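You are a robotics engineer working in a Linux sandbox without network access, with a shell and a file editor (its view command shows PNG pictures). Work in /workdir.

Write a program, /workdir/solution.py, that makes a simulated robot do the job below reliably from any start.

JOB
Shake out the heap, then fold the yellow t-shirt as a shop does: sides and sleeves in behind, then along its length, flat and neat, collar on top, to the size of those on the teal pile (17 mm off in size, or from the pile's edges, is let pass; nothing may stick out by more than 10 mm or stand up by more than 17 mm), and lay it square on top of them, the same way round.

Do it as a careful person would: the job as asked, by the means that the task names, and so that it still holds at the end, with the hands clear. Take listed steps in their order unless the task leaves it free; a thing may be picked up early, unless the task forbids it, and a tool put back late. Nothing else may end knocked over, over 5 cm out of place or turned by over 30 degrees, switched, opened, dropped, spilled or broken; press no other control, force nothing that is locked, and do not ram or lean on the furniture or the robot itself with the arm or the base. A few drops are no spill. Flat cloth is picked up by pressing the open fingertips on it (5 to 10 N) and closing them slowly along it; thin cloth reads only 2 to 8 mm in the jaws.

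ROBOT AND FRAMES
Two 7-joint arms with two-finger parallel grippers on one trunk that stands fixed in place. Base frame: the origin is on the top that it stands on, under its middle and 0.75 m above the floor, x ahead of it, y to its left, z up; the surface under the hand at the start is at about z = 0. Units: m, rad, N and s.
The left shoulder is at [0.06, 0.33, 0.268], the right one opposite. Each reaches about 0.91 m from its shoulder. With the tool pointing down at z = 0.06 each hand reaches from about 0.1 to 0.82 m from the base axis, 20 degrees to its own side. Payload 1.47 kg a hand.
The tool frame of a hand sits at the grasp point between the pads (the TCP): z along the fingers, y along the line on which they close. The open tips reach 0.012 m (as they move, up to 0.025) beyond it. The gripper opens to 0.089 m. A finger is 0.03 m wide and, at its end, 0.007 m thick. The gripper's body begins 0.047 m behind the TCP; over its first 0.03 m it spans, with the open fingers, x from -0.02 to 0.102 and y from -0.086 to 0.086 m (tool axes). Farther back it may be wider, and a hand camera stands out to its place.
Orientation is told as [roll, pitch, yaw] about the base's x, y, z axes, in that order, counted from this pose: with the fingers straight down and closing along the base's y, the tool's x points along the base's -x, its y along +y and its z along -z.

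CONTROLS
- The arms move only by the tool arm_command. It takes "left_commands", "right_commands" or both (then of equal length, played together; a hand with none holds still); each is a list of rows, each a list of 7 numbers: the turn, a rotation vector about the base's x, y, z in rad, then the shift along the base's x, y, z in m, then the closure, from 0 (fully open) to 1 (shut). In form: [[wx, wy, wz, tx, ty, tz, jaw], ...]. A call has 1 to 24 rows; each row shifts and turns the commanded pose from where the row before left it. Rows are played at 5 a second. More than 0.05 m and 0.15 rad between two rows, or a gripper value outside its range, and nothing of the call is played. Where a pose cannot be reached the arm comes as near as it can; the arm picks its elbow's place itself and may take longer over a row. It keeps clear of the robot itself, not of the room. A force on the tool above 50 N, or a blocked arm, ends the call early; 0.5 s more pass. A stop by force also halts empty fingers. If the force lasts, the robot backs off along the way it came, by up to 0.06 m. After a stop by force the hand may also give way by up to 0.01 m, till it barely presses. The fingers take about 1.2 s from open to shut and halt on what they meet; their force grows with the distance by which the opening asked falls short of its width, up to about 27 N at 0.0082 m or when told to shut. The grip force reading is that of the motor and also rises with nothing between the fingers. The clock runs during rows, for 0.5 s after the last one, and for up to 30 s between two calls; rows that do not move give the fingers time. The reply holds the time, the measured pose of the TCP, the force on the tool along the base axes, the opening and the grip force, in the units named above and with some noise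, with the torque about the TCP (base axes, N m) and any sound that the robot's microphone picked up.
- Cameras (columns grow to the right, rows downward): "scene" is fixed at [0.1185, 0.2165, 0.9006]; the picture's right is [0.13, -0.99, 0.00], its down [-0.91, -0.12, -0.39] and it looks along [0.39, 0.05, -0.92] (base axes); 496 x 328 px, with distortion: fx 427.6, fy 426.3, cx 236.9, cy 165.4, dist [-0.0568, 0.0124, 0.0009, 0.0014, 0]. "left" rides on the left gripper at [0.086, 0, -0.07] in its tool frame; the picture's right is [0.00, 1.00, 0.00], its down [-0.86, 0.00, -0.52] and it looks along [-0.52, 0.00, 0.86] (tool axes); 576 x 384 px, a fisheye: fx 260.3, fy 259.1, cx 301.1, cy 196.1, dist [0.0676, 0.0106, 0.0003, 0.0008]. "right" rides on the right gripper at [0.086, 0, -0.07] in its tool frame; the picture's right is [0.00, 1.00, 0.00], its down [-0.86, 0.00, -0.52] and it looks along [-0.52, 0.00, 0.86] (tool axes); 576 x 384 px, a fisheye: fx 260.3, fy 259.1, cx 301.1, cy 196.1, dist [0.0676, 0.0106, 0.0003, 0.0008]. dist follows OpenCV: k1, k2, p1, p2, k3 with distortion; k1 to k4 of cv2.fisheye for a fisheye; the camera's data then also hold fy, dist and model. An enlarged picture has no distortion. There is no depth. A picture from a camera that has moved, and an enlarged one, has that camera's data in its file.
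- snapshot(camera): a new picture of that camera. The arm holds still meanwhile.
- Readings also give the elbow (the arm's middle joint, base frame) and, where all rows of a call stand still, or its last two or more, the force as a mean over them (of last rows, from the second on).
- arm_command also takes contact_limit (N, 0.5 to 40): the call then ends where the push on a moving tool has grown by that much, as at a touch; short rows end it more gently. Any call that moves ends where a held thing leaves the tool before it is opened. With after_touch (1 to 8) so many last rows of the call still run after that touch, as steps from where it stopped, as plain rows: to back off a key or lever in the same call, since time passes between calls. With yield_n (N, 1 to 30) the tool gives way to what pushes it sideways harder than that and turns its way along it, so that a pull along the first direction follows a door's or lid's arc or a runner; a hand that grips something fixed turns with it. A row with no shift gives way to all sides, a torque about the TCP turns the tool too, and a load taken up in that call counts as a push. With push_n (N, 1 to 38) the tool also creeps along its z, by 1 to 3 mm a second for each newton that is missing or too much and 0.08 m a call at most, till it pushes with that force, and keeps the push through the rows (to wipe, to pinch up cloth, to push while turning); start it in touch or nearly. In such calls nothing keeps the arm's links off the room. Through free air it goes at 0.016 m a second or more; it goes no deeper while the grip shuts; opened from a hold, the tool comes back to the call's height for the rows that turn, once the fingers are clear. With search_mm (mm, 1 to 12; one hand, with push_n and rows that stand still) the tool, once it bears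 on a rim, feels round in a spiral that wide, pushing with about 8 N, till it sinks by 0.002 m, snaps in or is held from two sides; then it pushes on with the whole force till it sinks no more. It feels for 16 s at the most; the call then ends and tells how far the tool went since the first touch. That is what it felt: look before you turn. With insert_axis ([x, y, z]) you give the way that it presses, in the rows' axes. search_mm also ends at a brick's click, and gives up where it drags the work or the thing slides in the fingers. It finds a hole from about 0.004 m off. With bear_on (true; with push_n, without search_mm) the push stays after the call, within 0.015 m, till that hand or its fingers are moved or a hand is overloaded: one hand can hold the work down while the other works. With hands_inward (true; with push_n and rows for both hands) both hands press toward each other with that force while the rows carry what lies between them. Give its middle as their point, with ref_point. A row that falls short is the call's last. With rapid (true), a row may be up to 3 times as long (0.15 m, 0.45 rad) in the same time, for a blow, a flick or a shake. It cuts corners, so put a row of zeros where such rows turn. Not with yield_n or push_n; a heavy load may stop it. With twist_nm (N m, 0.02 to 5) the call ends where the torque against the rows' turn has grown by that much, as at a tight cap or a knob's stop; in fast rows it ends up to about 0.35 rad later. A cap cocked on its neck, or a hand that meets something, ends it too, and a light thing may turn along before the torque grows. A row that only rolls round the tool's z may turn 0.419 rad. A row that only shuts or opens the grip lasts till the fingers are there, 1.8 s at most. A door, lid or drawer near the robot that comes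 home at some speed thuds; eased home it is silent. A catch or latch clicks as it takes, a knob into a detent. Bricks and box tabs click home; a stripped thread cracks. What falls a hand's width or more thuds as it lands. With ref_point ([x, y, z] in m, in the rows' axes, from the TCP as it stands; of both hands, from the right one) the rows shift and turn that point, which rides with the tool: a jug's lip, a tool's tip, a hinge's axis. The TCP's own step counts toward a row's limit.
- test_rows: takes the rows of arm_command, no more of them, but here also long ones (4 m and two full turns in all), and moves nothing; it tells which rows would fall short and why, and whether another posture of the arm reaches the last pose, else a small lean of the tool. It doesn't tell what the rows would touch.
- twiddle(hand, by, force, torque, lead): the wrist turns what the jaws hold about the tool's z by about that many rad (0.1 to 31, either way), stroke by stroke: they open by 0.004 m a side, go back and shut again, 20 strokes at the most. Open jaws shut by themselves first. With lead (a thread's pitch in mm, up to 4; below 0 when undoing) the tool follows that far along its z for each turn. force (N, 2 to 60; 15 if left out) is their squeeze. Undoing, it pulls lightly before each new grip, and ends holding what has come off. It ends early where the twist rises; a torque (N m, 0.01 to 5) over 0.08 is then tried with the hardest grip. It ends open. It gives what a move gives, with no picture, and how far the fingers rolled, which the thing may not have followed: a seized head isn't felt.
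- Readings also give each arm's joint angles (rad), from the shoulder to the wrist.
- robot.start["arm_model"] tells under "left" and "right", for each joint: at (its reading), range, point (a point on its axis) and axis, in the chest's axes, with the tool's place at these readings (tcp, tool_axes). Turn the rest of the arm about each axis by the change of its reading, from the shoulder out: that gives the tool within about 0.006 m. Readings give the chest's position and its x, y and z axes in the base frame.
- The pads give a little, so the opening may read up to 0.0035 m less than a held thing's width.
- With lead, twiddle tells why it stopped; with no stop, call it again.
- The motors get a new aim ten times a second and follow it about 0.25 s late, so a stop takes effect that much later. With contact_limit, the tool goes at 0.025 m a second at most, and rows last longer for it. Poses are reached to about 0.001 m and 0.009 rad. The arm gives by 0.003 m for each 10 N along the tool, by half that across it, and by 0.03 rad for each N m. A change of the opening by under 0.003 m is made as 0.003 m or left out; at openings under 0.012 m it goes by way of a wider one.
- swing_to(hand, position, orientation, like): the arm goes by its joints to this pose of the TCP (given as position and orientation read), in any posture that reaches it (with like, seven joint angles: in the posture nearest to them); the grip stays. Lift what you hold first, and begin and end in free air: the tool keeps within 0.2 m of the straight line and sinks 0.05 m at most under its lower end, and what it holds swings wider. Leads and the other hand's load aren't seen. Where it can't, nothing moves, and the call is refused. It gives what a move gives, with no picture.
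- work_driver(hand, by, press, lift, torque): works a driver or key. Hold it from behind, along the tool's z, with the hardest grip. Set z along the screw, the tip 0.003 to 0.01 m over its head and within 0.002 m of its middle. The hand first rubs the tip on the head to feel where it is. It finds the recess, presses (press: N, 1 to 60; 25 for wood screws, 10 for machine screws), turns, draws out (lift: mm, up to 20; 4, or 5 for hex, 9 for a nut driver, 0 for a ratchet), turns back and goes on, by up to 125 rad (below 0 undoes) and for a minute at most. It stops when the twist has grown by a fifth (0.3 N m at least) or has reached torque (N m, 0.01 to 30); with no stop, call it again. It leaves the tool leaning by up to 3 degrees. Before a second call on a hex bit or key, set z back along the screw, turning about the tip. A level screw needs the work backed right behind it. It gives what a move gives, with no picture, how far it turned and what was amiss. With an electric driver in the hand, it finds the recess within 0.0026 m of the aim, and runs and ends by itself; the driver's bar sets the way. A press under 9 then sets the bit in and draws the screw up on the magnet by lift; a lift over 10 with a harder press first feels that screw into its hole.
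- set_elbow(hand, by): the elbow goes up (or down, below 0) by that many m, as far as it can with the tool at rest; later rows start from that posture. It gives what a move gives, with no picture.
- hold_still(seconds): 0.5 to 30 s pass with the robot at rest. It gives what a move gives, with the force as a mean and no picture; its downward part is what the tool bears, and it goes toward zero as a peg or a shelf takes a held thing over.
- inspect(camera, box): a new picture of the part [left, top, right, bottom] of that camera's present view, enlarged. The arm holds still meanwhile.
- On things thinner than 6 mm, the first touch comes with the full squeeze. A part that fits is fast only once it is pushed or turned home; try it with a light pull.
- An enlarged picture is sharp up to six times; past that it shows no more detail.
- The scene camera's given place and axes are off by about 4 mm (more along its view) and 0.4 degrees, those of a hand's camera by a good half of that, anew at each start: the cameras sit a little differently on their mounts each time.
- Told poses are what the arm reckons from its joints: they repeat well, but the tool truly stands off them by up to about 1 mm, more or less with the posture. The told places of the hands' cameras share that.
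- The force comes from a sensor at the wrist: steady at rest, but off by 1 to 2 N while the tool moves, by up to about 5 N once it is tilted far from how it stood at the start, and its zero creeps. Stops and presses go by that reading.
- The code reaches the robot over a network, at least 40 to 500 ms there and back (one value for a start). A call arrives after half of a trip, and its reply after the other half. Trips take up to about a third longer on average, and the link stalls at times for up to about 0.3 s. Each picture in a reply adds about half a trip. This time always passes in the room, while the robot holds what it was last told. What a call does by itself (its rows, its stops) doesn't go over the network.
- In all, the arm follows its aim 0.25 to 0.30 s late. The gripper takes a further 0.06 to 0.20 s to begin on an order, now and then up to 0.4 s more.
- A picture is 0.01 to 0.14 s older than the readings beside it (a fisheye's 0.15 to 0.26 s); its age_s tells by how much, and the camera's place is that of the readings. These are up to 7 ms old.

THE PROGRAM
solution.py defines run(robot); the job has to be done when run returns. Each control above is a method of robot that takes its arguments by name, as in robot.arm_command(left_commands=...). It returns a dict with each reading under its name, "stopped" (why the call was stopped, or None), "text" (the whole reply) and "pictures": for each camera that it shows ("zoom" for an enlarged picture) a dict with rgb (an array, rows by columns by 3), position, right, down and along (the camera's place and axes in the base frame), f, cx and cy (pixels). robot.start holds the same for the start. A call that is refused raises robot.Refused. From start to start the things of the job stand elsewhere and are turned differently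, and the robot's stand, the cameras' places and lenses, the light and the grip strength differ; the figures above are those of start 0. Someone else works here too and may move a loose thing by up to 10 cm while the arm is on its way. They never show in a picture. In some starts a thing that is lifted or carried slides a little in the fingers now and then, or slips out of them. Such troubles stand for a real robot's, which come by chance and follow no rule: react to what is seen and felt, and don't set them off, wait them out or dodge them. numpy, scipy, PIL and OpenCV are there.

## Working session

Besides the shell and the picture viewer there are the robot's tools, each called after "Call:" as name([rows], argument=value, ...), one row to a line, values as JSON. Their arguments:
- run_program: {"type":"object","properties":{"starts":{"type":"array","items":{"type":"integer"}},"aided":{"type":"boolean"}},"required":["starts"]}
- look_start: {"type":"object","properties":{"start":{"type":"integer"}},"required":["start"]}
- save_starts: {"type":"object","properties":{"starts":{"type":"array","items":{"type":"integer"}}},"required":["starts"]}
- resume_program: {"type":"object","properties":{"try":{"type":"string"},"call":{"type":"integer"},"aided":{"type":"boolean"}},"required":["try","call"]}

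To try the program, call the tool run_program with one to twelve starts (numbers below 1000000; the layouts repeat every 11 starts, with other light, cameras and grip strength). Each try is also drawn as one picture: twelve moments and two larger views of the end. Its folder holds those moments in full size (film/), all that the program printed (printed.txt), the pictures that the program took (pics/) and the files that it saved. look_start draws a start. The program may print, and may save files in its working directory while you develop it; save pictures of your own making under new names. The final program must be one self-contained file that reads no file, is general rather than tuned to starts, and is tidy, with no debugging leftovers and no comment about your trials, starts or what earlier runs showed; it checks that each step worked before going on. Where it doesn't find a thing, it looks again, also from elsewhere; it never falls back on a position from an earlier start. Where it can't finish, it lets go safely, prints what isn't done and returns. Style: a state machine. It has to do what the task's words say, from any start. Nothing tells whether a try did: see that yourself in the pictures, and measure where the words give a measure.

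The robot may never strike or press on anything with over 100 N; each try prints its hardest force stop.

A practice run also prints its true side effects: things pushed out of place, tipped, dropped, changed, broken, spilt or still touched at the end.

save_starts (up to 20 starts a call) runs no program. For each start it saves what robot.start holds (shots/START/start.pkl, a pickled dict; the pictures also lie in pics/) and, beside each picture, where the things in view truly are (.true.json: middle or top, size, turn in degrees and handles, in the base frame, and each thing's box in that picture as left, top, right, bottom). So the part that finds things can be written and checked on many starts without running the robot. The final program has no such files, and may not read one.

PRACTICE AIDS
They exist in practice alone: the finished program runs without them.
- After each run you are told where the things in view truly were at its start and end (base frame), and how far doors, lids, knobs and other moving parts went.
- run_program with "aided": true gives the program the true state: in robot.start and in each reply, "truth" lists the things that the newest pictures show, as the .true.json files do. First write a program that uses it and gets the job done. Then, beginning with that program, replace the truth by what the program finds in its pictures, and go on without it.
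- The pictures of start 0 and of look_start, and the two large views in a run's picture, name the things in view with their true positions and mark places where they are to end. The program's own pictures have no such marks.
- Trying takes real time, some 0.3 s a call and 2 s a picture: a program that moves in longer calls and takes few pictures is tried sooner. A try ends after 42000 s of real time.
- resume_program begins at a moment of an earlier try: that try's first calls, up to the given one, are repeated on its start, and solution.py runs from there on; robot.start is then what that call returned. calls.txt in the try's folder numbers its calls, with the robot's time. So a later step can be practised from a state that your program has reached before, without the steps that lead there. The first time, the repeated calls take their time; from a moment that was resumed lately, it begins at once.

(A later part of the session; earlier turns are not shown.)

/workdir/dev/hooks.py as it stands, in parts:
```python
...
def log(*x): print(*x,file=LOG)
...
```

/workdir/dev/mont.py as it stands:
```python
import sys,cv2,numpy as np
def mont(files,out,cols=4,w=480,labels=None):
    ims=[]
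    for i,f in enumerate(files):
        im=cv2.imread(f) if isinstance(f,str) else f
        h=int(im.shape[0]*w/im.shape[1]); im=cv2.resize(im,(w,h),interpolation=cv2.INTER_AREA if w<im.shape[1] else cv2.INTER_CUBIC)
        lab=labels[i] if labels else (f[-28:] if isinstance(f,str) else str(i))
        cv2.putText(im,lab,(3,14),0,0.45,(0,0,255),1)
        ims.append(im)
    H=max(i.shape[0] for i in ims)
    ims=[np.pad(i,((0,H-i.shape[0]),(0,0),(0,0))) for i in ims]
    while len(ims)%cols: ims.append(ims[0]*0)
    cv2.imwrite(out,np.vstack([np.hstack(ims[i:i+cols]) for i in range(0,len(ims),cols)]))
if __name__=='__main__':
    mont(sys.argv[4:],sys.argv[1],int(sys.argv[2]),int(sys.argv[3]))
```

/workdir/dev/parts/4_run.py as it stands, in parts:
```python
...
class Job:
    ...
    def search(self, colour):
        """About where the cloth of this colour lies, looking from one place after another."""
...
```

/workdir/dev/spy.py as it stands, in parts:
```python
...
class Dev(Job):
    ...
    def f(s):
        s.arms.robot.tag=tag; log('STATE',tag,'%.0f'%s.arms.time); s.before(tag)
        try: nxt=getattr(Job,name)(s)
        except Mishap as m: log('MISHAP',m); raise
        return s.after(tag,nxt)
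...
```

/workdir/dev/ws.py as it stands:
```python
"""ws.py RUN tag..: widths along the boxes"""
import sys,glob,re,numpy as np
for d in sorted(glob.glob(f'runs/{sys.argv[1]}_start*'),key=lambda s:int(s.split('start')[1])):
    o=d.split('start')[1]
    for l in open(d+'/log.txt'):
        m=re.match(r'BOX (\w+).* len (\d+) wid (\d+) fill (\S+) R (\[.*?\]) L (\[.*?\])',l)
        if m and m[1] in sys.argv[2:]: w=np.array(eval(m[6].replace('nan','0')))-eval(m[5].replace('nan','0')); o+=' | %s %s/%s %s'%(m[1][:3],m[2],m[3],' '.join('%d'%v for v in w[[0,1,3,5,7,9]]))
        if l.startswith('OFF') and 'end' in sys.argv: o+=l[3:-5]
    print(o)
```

Call:
run_program(starts=[100,101,102,103,104,105,106,107,108,109,110,111], aided=true)

```text
start 100: the program ran to its end; ended at 260 s after 180 calls; force stops 0; side effects: child tee is still touched; picture: runs/019_start100/film.png
truly, at the start (base frame, m): yellow t-shirt middle [0.497, 0.276, 0.032], its own corners (two of the hem, then the upper outer ends) [[0.491, 0.355, 0.001], [0.501, 0.283, 0.001], [0.4, 0.224, 0.001], [0.573, 0.333, 0.001]], the middle of its top edge [0.477, 0.192, 0.005], 21% lying open; letter e tile middle [0.575, 0.241, 0.626], turned -90.0 degrees; letter m tile middle [0.575, 0.29, 0.626], turned -90.0 degrees; folded teal t-shirt middle [0.2, 0.133, 0.031], turned -78.0 degrees; letter tray middle [0.625, 0.29, 0.614], turned -90.0 degrees; folded teal t-shirt middle [0.206, 0.139, 0.01], turned -78.0 degrees
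truly, at the end (base frame, m): yellow t-shirt middle [0.162, 0.099, 0.041], its own corners (two of the hem, then the upper outer ends) [[0.081, 0.024, 0.002], [0.158, -0.049, 0.002], [0.207, 0.035, 0.001], [0.202, 0.128, 0.05]], the middle of its top edge [0.302, 0.162, 0.043], 43% lying open; folded teal t-shirt middle [0.2, 0.134, 0.031], turned -78.0 degrees; folded teal t-shirt middle [0.206, 0.139, 0.01], turned -78.0 degrees; green tea towel middle [0.338, -0.809, 0.021], its own corners [[0.424, -0.912, 0.007], [0.305, -0.827, 0.001], [0.236, -0.726, 0.035], [0.451, -0.847, 0.018]], 19% lying open; letter e tile middle [0.575, 0.241, 0.626], turned -90.0 degrees
Not done: its size is off by 94 mm; it is off the pile's edges by 73 mm; a part sticks out by 35 mm; a part stands up by 36 mm

start 101: the program ran to its end; ended at 259 s after 158 calls; force stops 0; side effects: none; picture: runs/019_start101/film.png
truly, at the start (base frame, m): yellow t-shirt middle [0.495, 0.302, 0.032], its own corners (two of the hem, then the upper outer ends) [[0.503, 0.38, 0.001], [0.499, 0.308, 0.001], [0.389, 0.269, 0.001], [0.58, 0.343, 0.001]], the middle of its top edge [0.459, 0.223, 0.005], 21% lying open; folded teal t-shirt middle [0.206, 0.067, 0.031], turned -76.0 degrees; folded teal t-shirt middle [0.212, 0.07, 0.01], turned -76.0 degrees; letter tray middle [0.625, 0.29, 0.614], turned -90.0 degrees
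truly, at the end (base frame, m): yellow t-shirt middle [0.181, 0.041, 0.053], its own corners (two of the hem, then the upper outer ends) [[0.161, -0.03, 0.039], [0.218, -0.066, 0.001], [0.222, -0.026, 0.015], [0.233, 0.053, 0.057]], the middle of its top edge [0.297, 0.102, 0.043], 33% lying open; folded teal t-shirt middle [0.205, 0.073, 0.031], turned -79.0 degrees; folded teal t-shirt middle [0.212, 0.071, 0.01], turned -76.0 degrees; green tea towel middle [0.338, -0.809, 0.021], its own corners [[0.424, -0.912, 0.007], [0.305, -0.827, 0.001], [0.236, -0.726, 0.035], [0.451, -0.847, 0.018]], 19% lying open
Not done: its size is off by 43 mm; it is off the pile's edges by 31 mm; a part sticks out by 14 mm; a part stands up by 26 mm

start 102: the program ran to its end; ended at 304 s after 185 calls; force stops 0; side effects: none; picture: runs/019_start102/film.png
truly, at the start (base frame, m): yellow t-shirt middle [0.467, 0.27, 0.032], its own corners (two of the hem, then the upper outer ends) [[0.433, 0.342, 0.001], [0.468, 0.277, 0.001], [0.393, 0.187, 0.001], [0.518, 0.349, 0.001]], the middle of its top edge [0.477, 0.183, 0.005], 20% lying open; folded teal t-shirt middle [0.21, 0.049, 0.031], turned -60.0 degrees; folded teal t-shirt middle [0.214, 0.046, 0.01], turned -60.0 degrees
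truly, at the end (base frame, m): yellow t-shirt middle [0.195, 0.001, 0.041], its own corners (two of the hem, then the upper outer ends) [[0.163, -0.115, 0.002], [0.212, -0.13, 0.002], [0.241, -0.046, 0.001], [0.228, 0.041, 0.049]], the middle of its top edge [0.3, 0.117, 0.043], 42% lying open; folded teal t-shirt middle [0.214, 0.046, 0.01], turned -60.0 degrees; green tea towel middle [0.338, -0.809, 0.021], its own corners [[0.424, -0.912, 0.007], [0.305, -0.827, 0.001], [0.236, -0.726, 0.035], [0.451, -0.847, 0.018]], 19% lying open
Not done: its size is off by 91 mm; it is off the pile's edges by 84 mm; a part sticks out by 43 mm; a part stands up by 31 mm

start 103: the program ran to its end; ended at 274 s after 181 calls; force stops 0; side effects: none; picture: runs/019_start103/film.png
truly, at the start (base frame, m): yellow t-shirt middle [0.501, 0.291, 0.032], its own corners (two of the hem, then the upper outer ends) [[0.516, 0.369, 0.001], [0.506, 0.296, 0.001], [0.394, 0.267, 0.001], [0.589, 0.325, 0.001]], the middle of its top edge [0.459, 0.215, 0.005], 21% lying open; letter e tile middle [0.575, 0.388, 0.626], turned -90.0 degrees; folded teal t-shirt middle [0.235, 0.075, 0.031], turned -57.0 degrees; folded teal t-shirt middle [0.238, 0.073, 0.01], turned -57.0 degrees; letter a tile middle [0.575, 0.339, 0.626], turned -90.0 degrees; letter m tile middle [0.575, 0.29, 0.626], turned -90.0 degrees; letter tray middle [0.625, 0.29, 0.614], turned -90.0 degrees
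truly, at the end (base frame, m): yellow t-shirt middle [0.208, 0.039, 0.051], its own corners (two of the hem, then the upper outer ends) [[0.272, -0.004, 0.025], [0.306, -0.024, 0.012], [0.268, 0.025, 0.047], [0.237, 0.075, 0.05]], the middle of its top edge [0.29, 0.147, 0.043], 35% lying open; folded teal t-shirt middle [0.225, 0.089, 0.031], turned -68.0 degrees; folded teal t-shirt middle [0.237, 0.073, 0.01], turned -57.0 degrees; green tea towel middle [0.338, -0.809, 0.021], its own corners [[0.424, -0.912, 0.007], [0.305, -0.827, 0.001], [0.236, -0.726, 0.035], [0.451, -0.847, 0.018]], 19% lying open
Not done: its size is off by 75 mm; it is off the pile's edges by 51 mm; a part sticks out by 24 mm; a part stands up by 34 mm; its front does not lie on top the right way round

start 104: the program ran to its end; ended at 322 s after 169 calls; force stops 0; side effects: none; picture: runs/019_start104/film.png
truly, at the start (base frame, m): yellow t-shirt middle [0.502, 0.26, 0.032], its own corners (two of the hem, then the upper outer ends) [[0.527, 0.335, 0.001], [0.507, 0.265, 0.001], [0.392, 0.251, 0.001], [0.593, 0.282, 0.001]], the middle of its top edge [0.449, 0.191, 0.005], 20% lying open; folded teal t-shirt middle [0.228, 0.081, 0.031], turned -90.0 degrees; folded teal t-shirt middle [0.233, 0.08, 0.01], turned -90.0 degrees
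truly, at the end (base frame, m): yellow t-shirt middle [0.19, 0.069, 0.055], its own corners (two of the hem, then the upper outer ends) [[0.157, 0.016, 0.043], [0.191, -0.04, 0.002], [0.212, 0.066, 0.048], [0.242, 0.06, 0.055]], the middle of its top edge [0.312, 0.078, 0.043], 30% lying open; folded teal t-shirt middle [0.228, 0.081, 0.031], turned -90.0 degrees; folded teal t-shirt middle [0.233, 0.08, 0.01], turned -90.0 degrees; green tea towel middle [0.338, -0.809, 0.021], its own corners [[0.424, -0.912, 0.007], [0.305, -0.827, 0.001], [0.236, -0.726, 0.035], [0.451, -0.847, 0.018]], 19% lying open
Not done: its size is off by 60 mm; it is off the pile's edges by 44 mm; a part sticks out by 29 mm; a part stands up by 19 mm; its front does not lie on top the right way round

start 105: the program ran to its end; ended at 234 s after 163 calls; force stops 0; side effects: none; picture: runs/019_start105/film.png
truly, at the start (base frame, m): yellow t-shirt middle [0.441, 0.341, 0.032], its own corners (two of the hem, then the upper outer ends) [[0.449, 0.42, 0.001], [0.445, 0.347, 0.001], [0.335, 0.308, 0.001], [0.525, 0.383, 0.001]], the middle of its top edge [0.405, 0.262, 0.005], 21% lying open; cookie stamp block middle [0.575, 0.07, 0.632], turned -90.0 degrees; folded teal t-shirt middle [0.199, 0.102, 0.031], turned -101.0 degrees; folded teal t-shirt middle [0.203, 0.093, 0.01], turned -101.0 degrees
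truly, at the end (base frame, m): yellow t-shirt middle [0.163, 0.085, 0.052], its own corners (two of the hem, then the upper outer ends) [[0.171, 0.013, 0.028], [0.18, -0.002, 0.012], [0.191, 0.086, 0.048], [0.206, 0.061, 0.055]], the middle of its top edge [0.293, 0.09, 0.043], 31% lying open; folded teal t-shirt middle [0.202, 0.128, 0.031], turned -115.0 degrees; folded teal t-shirt middle [0.203, 0.096, 0.01], turned -102.0 degrees; green tea towel middle [0.289, -0.759, 0.021], its own corners [[0.374, -0.862, 0.007], [0.255, -0.777, 0.001], [0.187, -0.676, 0.035], [0.402, -0.797, 0.018]], 19% lying open
Not done: its size is off by 47 mm; it is off the pile's edges by 43 mm; the pile has been moved by 38 mm; a part sticks out by 24 mm

start 106: the program ran to its end; ended at 257 s after 173 calls; force stops 0; side effects: none; picture: runs/019_start106/film.png
truly, at the start (base frame, m): yellow t-shirt middle [0.52, 0.322, 0.032], its own corners (two of the hem, then the upper outer ends) [[0.505, 0.4, 0.001], [0.522, 0.329, 0.001], [0.428, 0.261, 0.001], [0.589, 0.387, 0.001]], the middle of its top edge [0.508, 0.236, 0.005], 20% lying open; folded teal t-shirt middle [0.214, 0.094, 0.031], turned -76.0 degrees; letter v tile middle [0.575, 0.192, 0.626], turned -90.0 degrees; folded teal t-shirt middle [0.219, 0.098, 0.01], turned -76.0 degrees; letter tray middle [0.625, 0.29, 0.614], turned -90.0 degrees
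truly, at the end (base frame, m): yellow t-shirt middle [0.188, 0.058, 0.044], its own corners (two of the hem, then the upper outer ends) [[0.148, -0.033, 0.019], [0.175, -0.053, 0.001], [0.226, 0.005, 0.015], [0.233, 0.08, 0.046]], the middle of its top edge [0.314, 0.138, 0.043], 35% lying open; folded teal t-shirt middle [0.207, 0.122, 0.031], turned -98.0 degrees; folded teal t-shirt middle [0.217, 0.104, 0.01], turned -79.0 degrees; letter v tile middle [0.575, 0.192, 0.626], turned -90.0 degrees; green tea towel middle [0.338, -0.809, 0.021], its own corners [[0.424, -0.912, 0.007], [0.305, -0.827, 0.001], [0.236, -0.726, 0.035], [0.451, -0.847, 0.018]], 19% lying open
Not done: its size is off by 64 mm; it is off the pile's edges by 64 mm; the pile has been moved by 45 mm; a part sticks out by 33 mm; a part stands up by 46 mm

start 107: the program ran to its end; ended at 280 s after 159 calls; force stops 0; side effects: none; picture: runs/019_start107/film.png
truly, at the start (base frame, m): yellow t-shirt middle [0.46, 0.289, 0.032], its own corners (two of the hem, then the upper outer ends) [[0.453, 0.368, 0.001], [0.464, 0.296, 0.001], [0.363, 0.237, 0.001], [0.536, 0.346, 0.001]], the middle of its top edge [0.44, 0.205, 0.005], 21% lying open; folded teal t-shirt middle [0.2, 0.062, 0.031], turned -76.0 degrees; folded teal t-shirt middle [0.206, 0.066, 0.01], turned -76.0 degrees
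truly, at the end (base frame, m): yellow t-shirt middle [0.188, 0.066, 0.055], its own corners (two of the hem, then the upper outer ends) [[0.274, 0.135, 0.047], [0.285, 0.02, 0.043], [0.208, 0.102, 0.052], [0.238, 0.052, 0.064]], the middle of its top edge [0.29, 0.097, 0.043], 28% lying open; folded teal t-shirt middle [0.198, 0.072, 0.031], turned -76.0 degrees; folded teal t-shirt middle [0.205, 0.067, 0.01], turned -76.0 degrees; green tea towel middle [0.338, -0.809, 0.021], its own corners [[0.424, -0.912, 0.007], [0.305, -0.827, 0.001], [0.236, -0.726, 0.035], [0.451, -0.847, 0.018]], 19% lying open
Not done: its size is off by 28 mm; it is off the pile's edges by 21 mm

start 108: the program ran to its end; ended at 307 s after 179 calls; force stops 0; side effects: none; picture: runs/019_start108/film.png
truly, at the start (base frame, m): yellow t-shirt middle [0.498, 0.285, 0.032], its own corners (two of the hem, then the upper outer ends) [[0.499, 0.364, 0.001], [0.502, 0.291, 0.001], [0.396, 0.242, 0.001], [0.578, 0.334, 0.001]], the middle of its top edge [0.47, 0.202, 0.005], 20% lying open; folded teal t-shirt middle [0.229, 0.044, 0.031], turned -79.0 degrees; folded teal t-shirt middle [0.235, 0.049, 0.01], turned -79.0 degrees
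truly, at the end (base frame, m): yellow t-shirt middle [0.197, 0.018, 0.049], its own corners (two of the hem, then the upper outer ends) [[0.159, -0.039, 0.036], [0.195, -0.098, 0.002], [0.209, -0.002, 0.044], [0.261, 0.013, 0.043]], the middle of its top edge [0.33, 0.076, 0.044], 34% lying open; folded teal t-shirt middle [0.223, 0.073, 0.031], turned -97.0 degrees; folded teal t-shirt middle [0.234, 0.054, 0.01], turned -82.0 degrees; green tea towel middle [0.339, -0.809, 0.021], its own corners [[0.424, -0.912, 0.007], [0.305, -0.827, 0.001], [0.237, -0.726, 0.035], [0.452, -0.847, 0.018]], 19% lying open
Not done: its size is off by 63 mm; it is off the pile's edges by 55 mm; a part sticks out by 42 mm; a part stands up by 32 mm; its front does not lie on top the right way round

start 109: the program ran to its end; ended at 438 s after 241 calls; force stops 4, the hardest at 84 N; side effects: none; picture: runs/019_start109/film.png
truly, at the start (base frame, m): yellow t-shirt middle [0.51, 0.271, 0.032], its own corners (two of the hem, then the upper outer ends) [[0.51, 0.35, 0.001], [0.514, 0.277, 0.001], [0.409, 0.226, 0.001], [0.59, 0.322, 0.001]], the middle of its top edge [0.483, 0.188, 0.005], 21% lying open; folded teal t-shirt middle [0.258, 0.041, 0.031], turned -121.0 degrees; letter v tile middle [0.575, 0.192, 0.626], turned -90.0 degrees; letter e tile middle [0.575, 0.388, 0.626], turned -90.0 degrees; cookie stamp block middle [0.625, 0.02, 0.632], turned -90.0 degrees; folded teal t-shirt middle [0.258, 0.042, 0.01], turned -121.0 degrees; letter e tile middle [0.575, 0.241, 0.626], turned -90.0 degrees; letter a tile middle [0.575, 0.339, 0.626], turned -90.0 degrees; letter k tile middle [0.625, 0.388, 0.626], turned 90.0 degrees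; letter m tile middle [0.575, 0.29, 0.626], turned -90.0 degrees; letter o tile middle [0.625, 0.339, 0.626], turned -90.0 degrees; letter tray middle [0.625, 0.29, 0.614], turned -90.0 degrees
truly, at the end (base frame, m): yellow t-shirt middle [0.364, -0.189, 0.015], its own corners (two of the hem, then the upper outer ends) [[0.362, -0.16, 0.001], [0.418, -0.206, 0.002], [0.361, -0.158, 0.024], [0.403, -0.18, 0.031]], the middle of its top edge [0.442, -0.113, 0.002], 28% lying open; folded teal t-shirt middle [0.274, 0.02, 0.031], turned -119.0 degrees; folded teal t-shirt middle [0.271, 0.028, 0.01], turned -120.0 degrees; letter v tile middle [0.575, 0.192, 0.626], turned -90.0 degrees; green tea towel middle [0.339, -0.809, 0.021], its own corners [[0.424, -0.912, 0.007], [0.305, -0.827, 0.001], [0.237, -0.726, 0.035], [0.452, -0.847, 0.018]], 19% lying open; letter e tile middle [0.575, 0.241, 0.626], turned -90.0 degrees
PLACE: stopped in row 4 (left hand): the force on the tool passed its limit at 50 N (the readings are from after the stop); the commanded pose is now the measured one
PLACE: stopped in row 4 (left hand): the force on the tool passed its limit at 63 N (the readings are from after the stop); the commanded pose is now the measured one
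PLACE: stopped in row 4 (left hand): the force on the tool passed its limit at 71 N (the readings are from after the stop); the commanded pose is now the measured one
PLACE: stopped in row 4 (left hand): the force on the tool passed its limit at 84 N (the readings are from after the stop); the commanded pose is now the measured one
stop time

start 110: the program ran to its end; ended at 244 s after 161 calls; force stops 0; side effects: none; picture: runs/019_start110/film.png
truly, at the start (base frame, m): yellow t-shirt middle [0.442, 0.291, 0.032], its own corners (two of the hem, then the upper outer ends) [[0.461, 0.368, 0.001], [0.447, 0.297, 0.001], [0.333, 0.273, 0.001], [0.532, 0.321, 0.001]], the middle of its top edge [0.396, 0.218, 0.005], 21% lying open; folded teal t-shirt middle [0.214, 0.06, 0.031], turned -91.0 degrees; folded teal t-shirt middle [0.218, 0.058, 0.01], turned -91.0 degrees
truly, at the end (base frame, m): yellow t-shirt middle [0.185, 0.048, 0.054], its own corners (two of the hem, then the upper outer ends) [[0.194, -0.011, 0.034], [0.246, -0.034, 0.014], [0.211, 0.073, 0.044], [0.225, 0.027, 0.061]], the middle of its top edge [0.304, 0.069, 0.043], 29% lying open; folded teal t-shirt middle [0.213, 0.094, 0.031], turned -103.0 degrees; folded teal t-shirt middle [0.217, 0.062, 0.01], turned -93.0 degrees; green tea towel middle [0.338, -0.809, 0.021], its own corners [[0.424, -0.912, 0.007], [0.305, -0.827, 0.001], [0.236, -0.726, 0.035], [0.451, -0.847, 0.018]], 19% lying open
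Not done: its size is off by 34 mm; it is off the pile's edges by 29 mm; the pile has been moved by 42 mm; a part sticks out by 26 mm; its front does not lie on top the right way round

start 111: the program ran to its end; ended at 295 s after 155 calls; force stops 0; side effects: none; picture: runs/019_start111/film.png
truly, at the start (base frame, m): yellow t-shirt middle [0.497, 0.276, 0.032], its own corners (two of the hem, then the upper outer ends) [[0.49, 0.355, 0.001], [0.501, 0.283, 0.001], [0.4, 0.224, 0.001], [0.573, 0.334, 0.001]], the middle of its top edge [0.477, 0.192, 0.005], 21% lying open; folded teal t-shirt middle [0.2, 0.134, 0.031], turned -78.0 degrees; folded teal t-shirt middle [0.206, 0.139, 0.01], turned -78.0 degrees
truly, at the end (base frame, m): yellow t-shirt middle [0.178, 0.12, 0.052], its own corners (two of the hem, then the upper outer ends) [[0.264, 0.121, 0.044], [0.254, 0.045, 0.029], [0.224, 0.09, 0.061], [0.229, 0.127, 0.067]], the middle of its top edge [0.295, 0.171, 0.043], 33% lying open; folded teal t-shirt middle [0.196, 0.15, 0.031], turned -87.0 degrees; folded teal t-shirt middle [0.206, 0.14, 0.01], turned -79.0 degrees; green tea towel middle [0.339, -0.809, 0.021], its own corners [[0.424, -0.912, 0.007], [0.305, -0.827, 0.001], [0.237, -0.726, 0.035], [0.452, -0.847, 0.018]], 19% lying open
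Not done: its size is off by 44 mm; it is off the pile's edges by 22 mm; a part sticks out by 18 mm
```

```bash
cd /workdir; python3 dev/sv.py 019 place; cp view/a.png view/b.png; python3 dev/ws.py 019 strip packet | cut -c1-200
```

```text
100 | str 437/193 167 171 179 186 188 186 | pac 226/202 189 194 198 199 192 182
101 | str 433/187 159 164 178 181 183 179 | pac 222/203 127 187 192 202 192 183
102 | str 437/190 182 183 181 184 184 181 | pac 233/202 181 194 196 200 189 184
103 | str 441/193 172 185 181 183 184 177 | pac 231/224 173 185 196 210 223 203
104 | str 439/190 182 177 176 176 177 179 | pac 216/195 169 183 189 194 190 183
105 | str 445/186 170 177 177 181 180 171 | pac 214/204 167 185 189 199 198 179
106 | str 433/191 183 177 180 185 185 180 | pac 225/202 171 197 197 197 190 184
107 | str 441/192 190 188 185 183 182 175 | pac 225/206 171 184 189 196 204 190
108 | str 439/202 174 191 178 185 187 187 | pac 230/217 113 191 198 216 197 188
109 | str 448/195 161 185 175 181 182 176 | pac 221/211 165 182 193 202 207 192 | pac 220/210 167 182 192 201 208 190 | pac 221/214 167 184 194 203 210 194 | pac 221/210 169 183 192 202 207 190
110 | str 440/188 179 181 182 184 181 176 | pac 218/203 168 187 186 193 200 170
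111 | str 432/189 181 181 184 186 186 177 | pac 230/222 181 187 199 211 219 215
```

View /workdir/view/b.png

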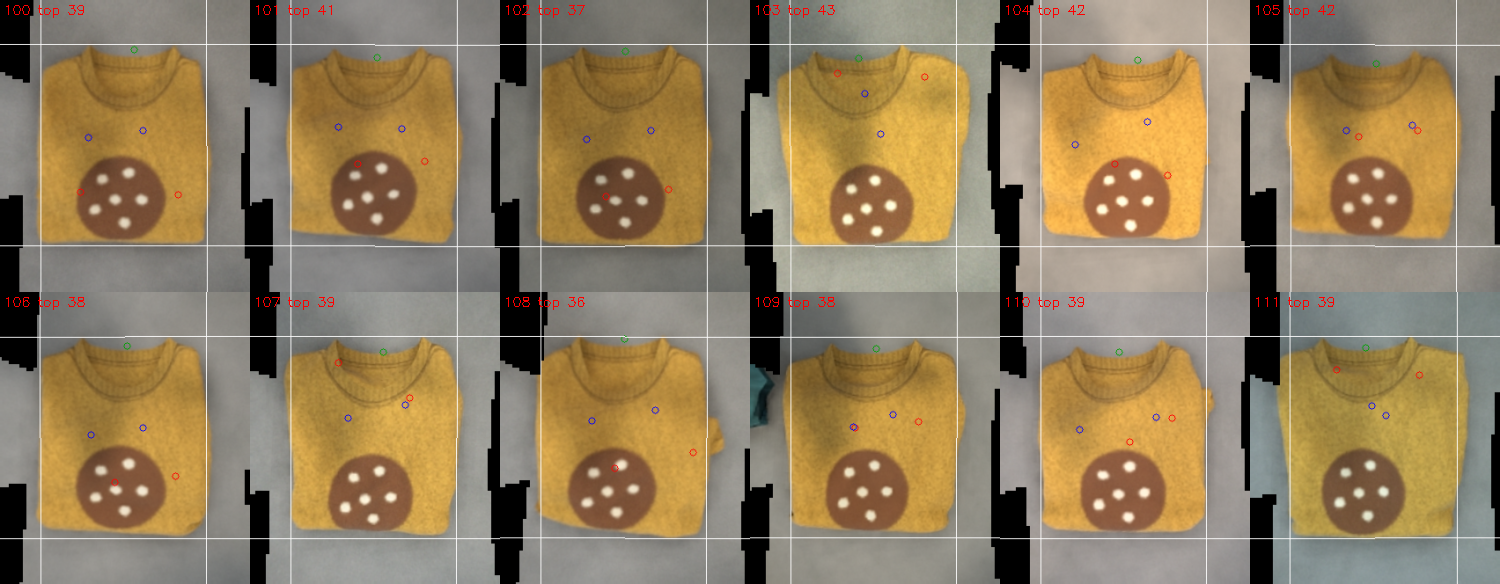

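```bash
cd /workdir; python3 dev/sv.py 018 place; cp view/a.png view/b.png; python3 dev/sv.py 018 end; python3 dev/ws.py 018 strip packet end | cut -c1-150; cat dev/m3.py; cat dev/sv.py
```

```text
100 | str 434/188 166 179 168 168 169 158 | pac 231/199 173 178 177 185 197 181 | end 221/197 185 187 186 188 193 184 [3, 0] 3.1
101 | str 436/162 149 152 158 160 159 154 | pac 227/188 141 165 169 178 185 179 | end 213/176 158 171 170 173 171 163 [12, -1] 0.2
102 | str 438/179 158 160 164 168 169 165 | pac 225/221 171 181 188 204 218 196 | end 222/216 159 189 192 203 211 212 [17, 6] -1.6
103 | str 433/179 155 169 153 157 157 158 | pac 222/196 151 160 165 179 193 193 | end 219/186 149 160 166 175 180 184 [25, 9] -3.4
104 | str 441/169 148 160 156 161 163 159 | pac 217/183 161 164 171 178 181 171 | end 213/174 167 172 168 168 166 162 [8, 3] -0.4
105 | str 433/184 161 173 166 168 169 163 | pac 219/193 169 175 177 183 190 183 | end 209/187 156 186 183 183 179 170 [9, 7] -6.3
106 | str 436/166 153 153 158 161 160 159 | pac 224/177 161 164 169 172 176 169 | end 233/289 45 141 287 262 206 136 [3, -50] -52.5
107 | str 442/176 160 159 168 170 170 167 | pac 228/202 106 175 179 190 200 189 | end 217/192 169 176 178 181 186 179 [18, 11] -5.5
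108 | str 440/186 160 175 161 167 169 162 | pac 227/197 166 170 177 183 190 194 | end 219/189 179 179 180 185 185 185 [13, -1] -0.7
109 | str 445/173 156 157 157 159 162 161 | pac 227/185 163 168 170 176 182 170 | end 221/183 175 177 176 177 177 162 [15, 2] -3.6
110 | str 435/172 169 169 169 166 163 158 | pac 224/195 159 169 173 183 194 186 | end 202/182 171 177 172 176 176 176 [11, -1] 0.3
111 | str 444/167 142 145 155 161 160 156 | pac 224/171 160 165 164 167 167 168 | end 206/169 161 168 162 163 161 159 [17, 0] 7.2
class J(Dev):
    t1=None
    def may_restart(s): return False
    def before(s,tag):
        if s.t1 and tag=='sides':
            g=s.look()
            if fit_spread(g.shirt,g.chest): raise Stop('flat again')
        if s.arms.time>(s.t1+135 if s.t1 else 430): s.look(); raise Stop('time')
    def after(s,tag,nxt):
        if tag=='end' and not s.t1: s.t1=s.arms.time; print(s.faults); return State.UNFOLD
        return nxt
def run(robot):
    i=(which(robot)-100)%12; r=i%4; k=i//4
    T.update([dict(),dict(lean5=0,drop5=0.014,forward=0.03),dict(lean5=-0.1,drop5=0.032,forward=0.025),dict(lean5=0.3,drop5=0.016,forward=0.022)][r])
    T.update([dict(short=0.005,gap5=0.06,in5=0.022),dict(short=0.008,gap5=0.05,in5=0.018,low4=0.02),dict(short=0.003,gap5=0.06,in5=0.027,low4=0.018)][k])
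    T.update(open=[0.022,0.029][(r+k)%2],**[dict(half6=0.056,in6=0.003,gap6=0.036),dict(half6=0.07,in6=0.008,gap6=0.04)][(r//2+k)%2])
    log('variant',i,T); go(J(Spy(robot)))
"""sv.py RUN tag [h] [starts]: orthoviews of a stage (h: with height maps)"""
from tp import *
run,tag=sys.argv[1:3]; hm='h' in sys.argv[3:]; only=[a for a in sys.argv[3:] if a.isdigit()]; ims=[]; lab=[]
for d in runs(run):
    n=d.split('start')[1]
    if only and n not in only: continue
    S=sets(d); seen=set()
    for k,(t,c,V,L) in enumerate(S):
        if t!=tag or (t,) in seen: continue
        seen.add((t,))
        z=0.004; ax=boxof(L); base=0
        if t.startswith('end'): ax=[boxof(s[3]) for s in S[:k] if s[0].startswith('pile') and boxof(s[3])][-1]; z=0.055; g=RGrid(ax,0.165,0.14,0.001); base=0.036
        elif t=='length': g=RGrid(ax,0.25,0.14,0.0012); z=0.012
        elif t=='place': g=RGrid(ax,0.165,0.14,0.001); z=0.02
        elif t=='shake': g=Grid.around(V[1].position,0.2,0.001)
        else: g=Grid(0.18,0.72,-0.57,0.0,0.0015)
        im=paint(V[1:2] if t in('place','end','end2') else V,g,z); T_=truth(L)
        if T_:
            for p,col in zip(T_[0],[(0,0,255),(0,0,255),(255,0,0),(255,0,0),(0,160,0)]): dots(im,g,p,col,4)
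        if t in('place','end','end2','length'):
            for s in(-1,1):
                cv2.line(im,px(g,ax.point(-.3,s*.0945)),px(g,ax.point(.3,s*.0945)),(255,255,255),1)
                if t!='length': cv2.line(im,px(g,ax.point(s*.1145,-.3)),px(g,ax.point(s*.1145,.3)),(255,255,255),1)
        ims.append(im); lab.append(n+(' top %.0f'%(T_[1]*1e3-(42 if base else 0)) if T_ else ''))
        if hm: ims.append(cmap(heights(V,g,base-0.01,base+0.07,0.002),base,base+0.05)); lab.append('')
n=len(ims); cols=min(n,6 if n<=12 else 8); mont(ims,'view/a.png',cols,min(1500//cols,420),lab)
```

View /workdir/view/b.png

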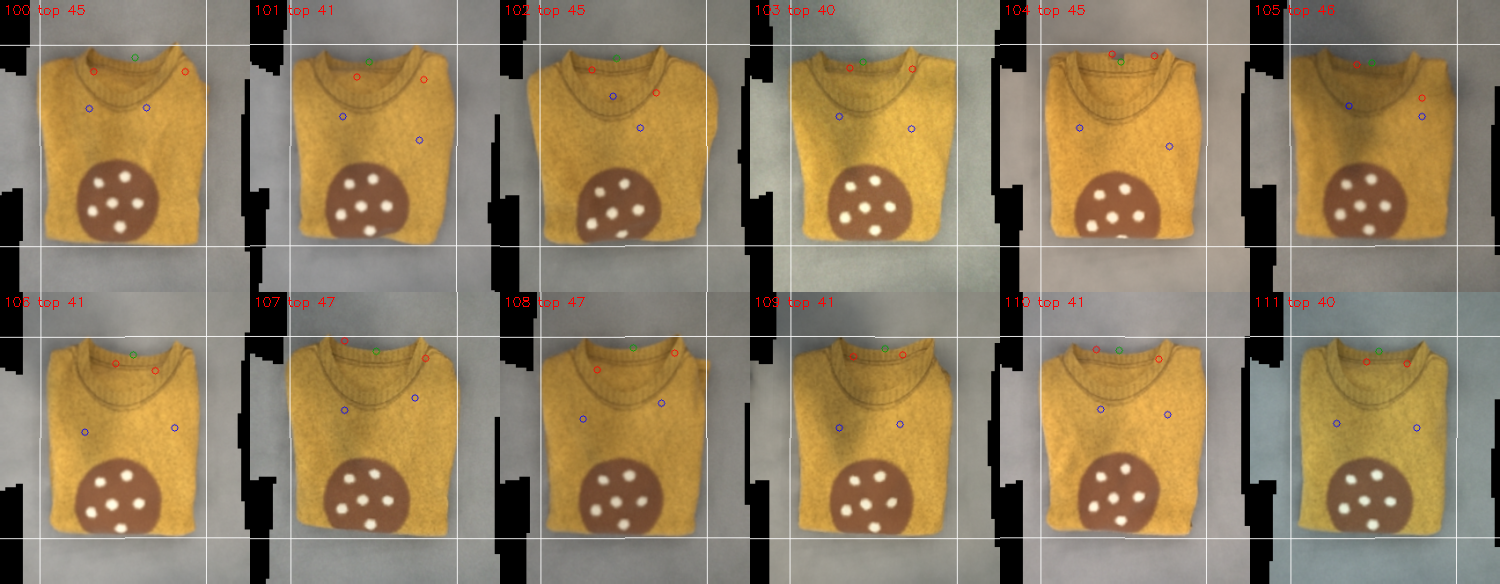

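View /workdir/view/a.png

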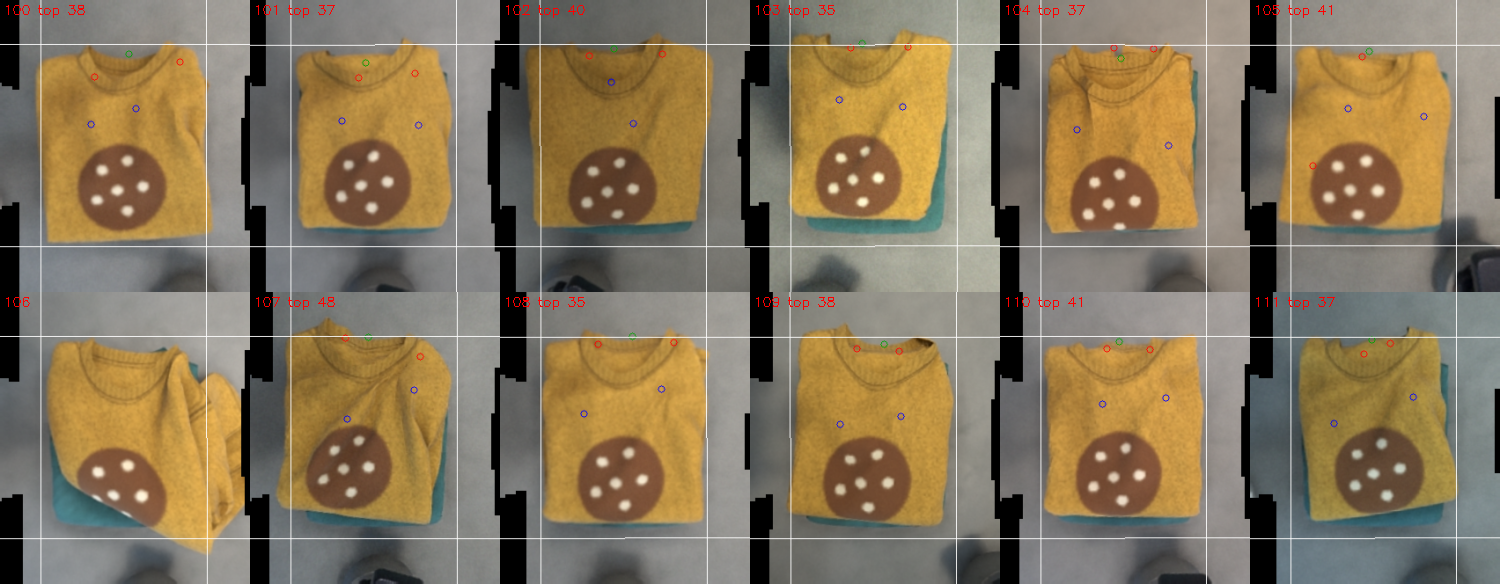

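```bash
cd /workdir; python3 dev/sv.py 018 end h 100 108 110; for n in 100 108 110; do grep -h "TRUTH place\|TRUTH end" runs/018_start$n/log.txt | cut -c1-220; done; cat dev/tp.py
```

```text
  TRUTH place [[0.43, -0.103, 0.017], [0.523, -0.151, 0.009], [0.407, -0.138, 0.015], [0.465, -0.167, 0.028]] neck [0.48, -0.11, 0.003] top 0.045 open 0.27
  TRUTH end [[0.266, 0.181, 0.057], [0.304, 0.09, 0.049], [0.212, 0.172, 0.051], [0.241, 0.127, 0.059]] neck [0.3, 0.148, 0.043] top 0.08 open 0.27
  TRUTH place [[0.432, -0.11, 0.026], [0.518, -0.135, 0.01], [0.391, -0.152, 0.018], [0.478, -0.178, 0.023]] neck [0.48, -0.107, 0.02] top 0.047 open 0.27
  TRUTH end [[0.324, 0.094, 0.053], [0.343, 0.011, 0.049], [0.243, 0.094, 0.055], [0.289, 0.013, 0.059]] neck [0.341, 0.058, 0.042] top 0.077 open 0.27
  TRUTH place [[0.447, -0.093, 0.009], [0.503, -0.137, 0.014], [0.418, -0.154, 0.018], [0.481, -0.197, 0.028]] neck [0.469, -0.106, 0.01] top 0.041 open 0.26
  TRUTH end [[0.314, 0.076, 0.051], [0.313, 0.027, 0.053], [0.251, 0.082, 0.061], [0.258, 0.01, 0.058]] neck [0.322, 0.062, 0.05] top 0.083 open 0.24
"""offline helpers: load the program's parts, and pictures of runs as Views"""
import json,glob,sys,cv2,numpy as np
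from scipy.spatial.transform import Rotation
G={'__name__':'sol'}; sys.modules['sol']=sys.modules[__name__]
exec(''.join(open(f).read() for f in sorted(glob.glob('/workdir/dev/parts/*.py'))),G)
if 'tool_axes' not in G: G['tool_axes']=lambda r,h: Rotation.from_euler('xyz',r[h+'_orientation']).as_matrix()@np.diag([-1.,1,-1])
globals().update({k:v for k,v in G.items() if not k.startswith('__')})
def load(png,gap=None):
    p=json.load(open(png[:-4]+'.json')); p['rgb']=cv2.imread(png)[...,::-1].copy(); c=png[:-4].split('_')[-1]; r={'pictures':{c:p}}
    if c in('left','right'):
        d,a,y=[np.array(p[k]) for k in('down','along','right')]; R=Rotation.from_matrix(np.c_[-0.856*d-0.517*a,y,-0.517*d+0.856*a]).as_matrix()
        r.update({c+'_position':np.array(p['position'])-R@[0.086,0,-0.07],c+'_orientation':Rotation.from_matrix(R@np.diag([-1.,1,-1])).as_euler('xyz'),c+'_finger_gap':gap})
    v=View(r,c)
    if gap is None: v.hand=None
    return v
def paint(views,grid,z):
    s=np.zeros(grid.shape+(3,)); n=np.zeros(grid.shape+(1,))+1e-6
    for v in views:
        w=grid.seen(v,z)[...,None]; s+=grid.sample(v,v.rgb,z)*w; n+=w
    return np.ascontiguousarray((s/n).astype(np.uint8)[...,::-1])
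def px(grid,p): return tuple(int(round(v)) for v in ((grid.corner-np.asarray(p)[:2])/grid.cell)[::-1])
def dots(im,grid,P,col,r=0):
    for p in np.atleast_2d(P):
        if np.isfinite(p).all(): cv2.circle(im,px(grid,p),r,col,-1 if r<3 else 1)
def runs(n): return sorted(glob.glob(f'/workdir/runs/{n}_start*'),key=lambda s:int(s.split('start')[1]))
def pics(d,c='right'): return sorted(glob.glob(d+f'/pics/*_{c}.png'))
sys.path.insert(0,'/workdir/dev')
from mont import mont
import re
def sets(d):
    """[(tag, camera, [views], [following log lines])] for each levelled set of views in a run"""
    F=sorted(f for f in glob.glob(d+'/pics/*.png') if not f.split('/')[-1].startswith('000')); out=[]; cur=[]; k=0
    for l in open(d+'/log.txt'):
        if l.startswith('PIC'): w=l.split(); cur.append((w[2],w[3],F[k],None if w[4]=='None' else float(w[4]))); k+=1
        elif l.startswith('LEVEL'):
            w=l.split(); n=int(w[2]) if len(w)>2 else 3; V=[load(c[2],c[3]) for c in cur[-n:]]
            for v in V: v.position[2]+=float(w[1])
            out.append((cur[-1][0],cur[-1][1],V,[])); cur=[]
        elif out and not l.startswith('['): out[-1][3].append(l)
    return out
class RGrid(Grid):
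    """a grid along given axes"""
    def __init__(s,ax,l,w,cell): s.ax=ax; Grid.__init__(s,-l,l,-w,w,cell)
    def to_table(s,c): p=Grid.to_table(s,c); return s.ax.origin+p[...,:1]*s.ax.up+p[...,1:]*left_of(s.ax.up)
_px=px
def px(g,p): return _px(g,g.ax.local(np.asarray(p)[:2]) if hasattr(g,'ax') else p)
def boxof(lines,tag=''):
    for l in lines:
        m=re.match(r'BOX '+tag+r'.*?\[(-?\d+), (-?\d+)\] (\S+)',l)
        if m: return Axes(np.array([int(m[1]),int(m[2])])/1e3,heading(float(m[3])))
def truth(lines):
    for l in lines:
        m=re.search(r'TRUTH.*?(\[\[.*?\]\]) neck (\[.*?\]) top (\S+)',l)
        if m: return np.array(eval(m[1])+[eval(m[2])]),float(m[3])
def cmap(H,lo,hi): return cv2.applyColorMap(np.clip((H-lo)/(hi-lo)*255,0,255).astype(np.uint8),cv2.COLORMAP_TURBO)
```

View /workdir/view/a.png

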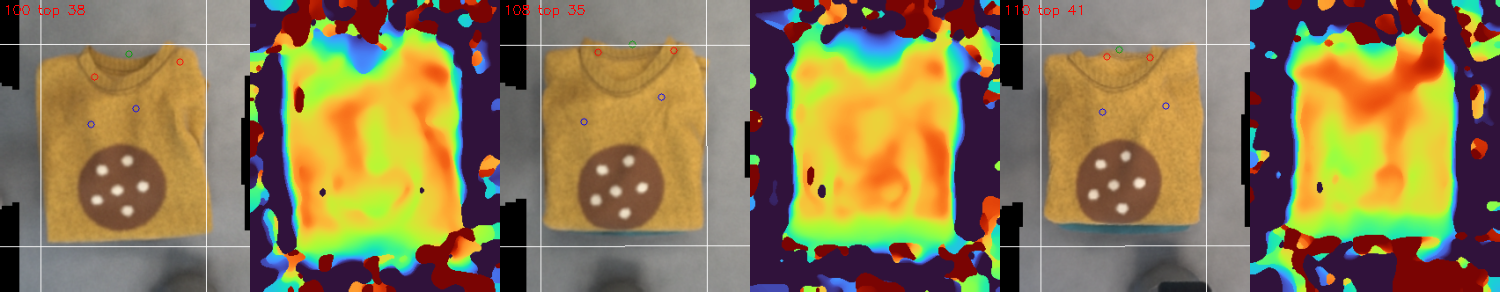

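```bash
cd /workdir; python3 - <<'E'
import re
for run in('018',):
  for n in range(100,112):
    L=open(f'runs/{run}_start{n}/log.txt').read().split('\n'); out=[]
    for tag in('flat','sides','length','place'):
        r=[l for l in L if re.search(r'\] '+tag+' arm_command',l)]
        for k,l in enumerate(r):
            g=re.findall(r'f\[(.*?)\] g([\d.]+)',l)
            if all(float(x[1])<0.02 for x in g):
                nxt=re.findall(r'f\[(.*?)\] g([\d.]+)',r[k+1])
                out.append(tag[:2]+' '+' '.join('%4.1f(%2.0fN)'%(float(x[1])*1e3,float(x[0].split(',')[2])) for x in g)+(' >'+' '.join('%.1f'%(float(x[1])*1e3) for x in nxt) if tag=='place' else '')); break
    tops=[re.search(r'top (\S+)',l)[1] for l in L if l.startswith('  TRUTH')][:6]
    print(n,' | '.join(out),' '.join(tops[2:]))
E
grep -h "MEASURES" runs/018_start1*/log.txt
```

```text
100 fl  3.8( 4N)  3.2( 6N) | si  5.3( 4N)  4.6(10N) | le  6.6( 2N)  6.6( 1N) | pl  6.3(10N)  7.7( 8N) >4.9 7.3 0.034 0.031 0.045 0.08
101 fl  3.9( 4N)  3.9( 6N) | si  3.1( 4N)  3.9(10N) | le  6.7( 3N)  6.4( 2N) | pl  8.1(10N)  6.7(12N) >6.7 5.3 0.039 0.029 0.041 0.079
102 fl  4.8( 6N)  4.0( 5N) | si  3.6( 4N)  3.6(13N) | le  8.0( 3N)  8.8( 1N) | pl  7.2(10N)  8.8(13N) >6.0 4.8 0.032 0.03 0.045 0.082
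103 fl  3.9( 5N)  3.9( 3N) | si  5.3( 5N)  4.8( 8N) | le  8.7( 4N)  6.7( 1N) | pl  8.4(10N)  5.9( 8N) >6.7 5.3 0.037 0.03 0.04 0.077
104 fl  4.8( 4N)  4.0( 5N) | si  3.6( 4N)  4.0(10N) | le  6.8( 2N)  7.6( 1N) | pl  8.4(11N)  6.8( 8N) >7.6 5.6 0.036 0.025 0.045 0.079
105 fl  4.4( 4N)  3.2( 7N) | si  4.0( 3N)  4.4(13N) | le  7.6( 2N)  6.8( 2N) | pl  8.0(11N)  5.2(11N) >6.8 4.0 0.03 0.027 0.046 0.083
106 fl  3.6( 4N)  5.9( 6N) | si  5.6( 4N)  4.0(10N) | le  7.9( 2N)  7.6( 2N) | pl  4.3( 8N)  2.3( 4N) >3.6 2.3 0.037 0.027 0.041 0.09
107 fl  3.6( 4N)  4.3( 4N) | si  3.6( 4N)  4.0(10N) | le  6.8( 2N)  6.8( 1N) | pl  7.6( 9N)  6.5(12N) >6.5 5.2 0.032 0.026 0.047 0.09
108 fl  3.6( 3N)  4.0( 6N) | si  4.0( 4N)  4.4(10N) | le  7.2( 2N)  7.6( 1N) | pl  8.4(10N)  9.2( 8N) >6.8 8.0 0.035 0.028 0.047 0.077
109 fl  4.4( 4N)  3.6( 4N) | si  3.6( 4N)  3.9(10N) | le  7.3( 3N)  6.8( 2N) | pl  8.1( 8N)  8.1(10N) >7.3 6.5 0.036 0.029 0.041 0.08
110 fl  3.2( 3N)  3.5( 4N) | si  4.3( 3N)  4.3(10N) | le  6.7( 2N)  6.4( 2N) | pl  8.4(11N)  9.6( 9N) >6.7 8.7 0.035 0.027 0.041 0.083
111 fl  4.3( 3N)  4.0( 6N) | si  4.0( 4N)  3.6(10N) | le  6.8( 3N)  6.8( 2N) | pl  8.3( 8N)  8.6( 7N) >6.8 7.2 0.041 0.027 0.04 0.079
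MEASURES [9, 7, 0, 6, 6]
MEASURES [14, 19, 0, 3, 6]
MEASURES [26, 21, 0, 7, 11]
MEASURES [7, 28, -5, 7, 7]
MEASURES [10, 12, 0, 5, 6]
MEASURES [16, 18, 0, 5, 9]
MEASURES [101, 102, -3, 32, 49]
MEASURES [10, 18, 0, 7, 14]
MEASURES [8, 16, 0, 3, 6]
MEASURES [5, 14, 0, 3, 9]
MEASURES [23, 22, 0, 4, 10]
MEASURES [24, 21, -3, 3, 5]
```

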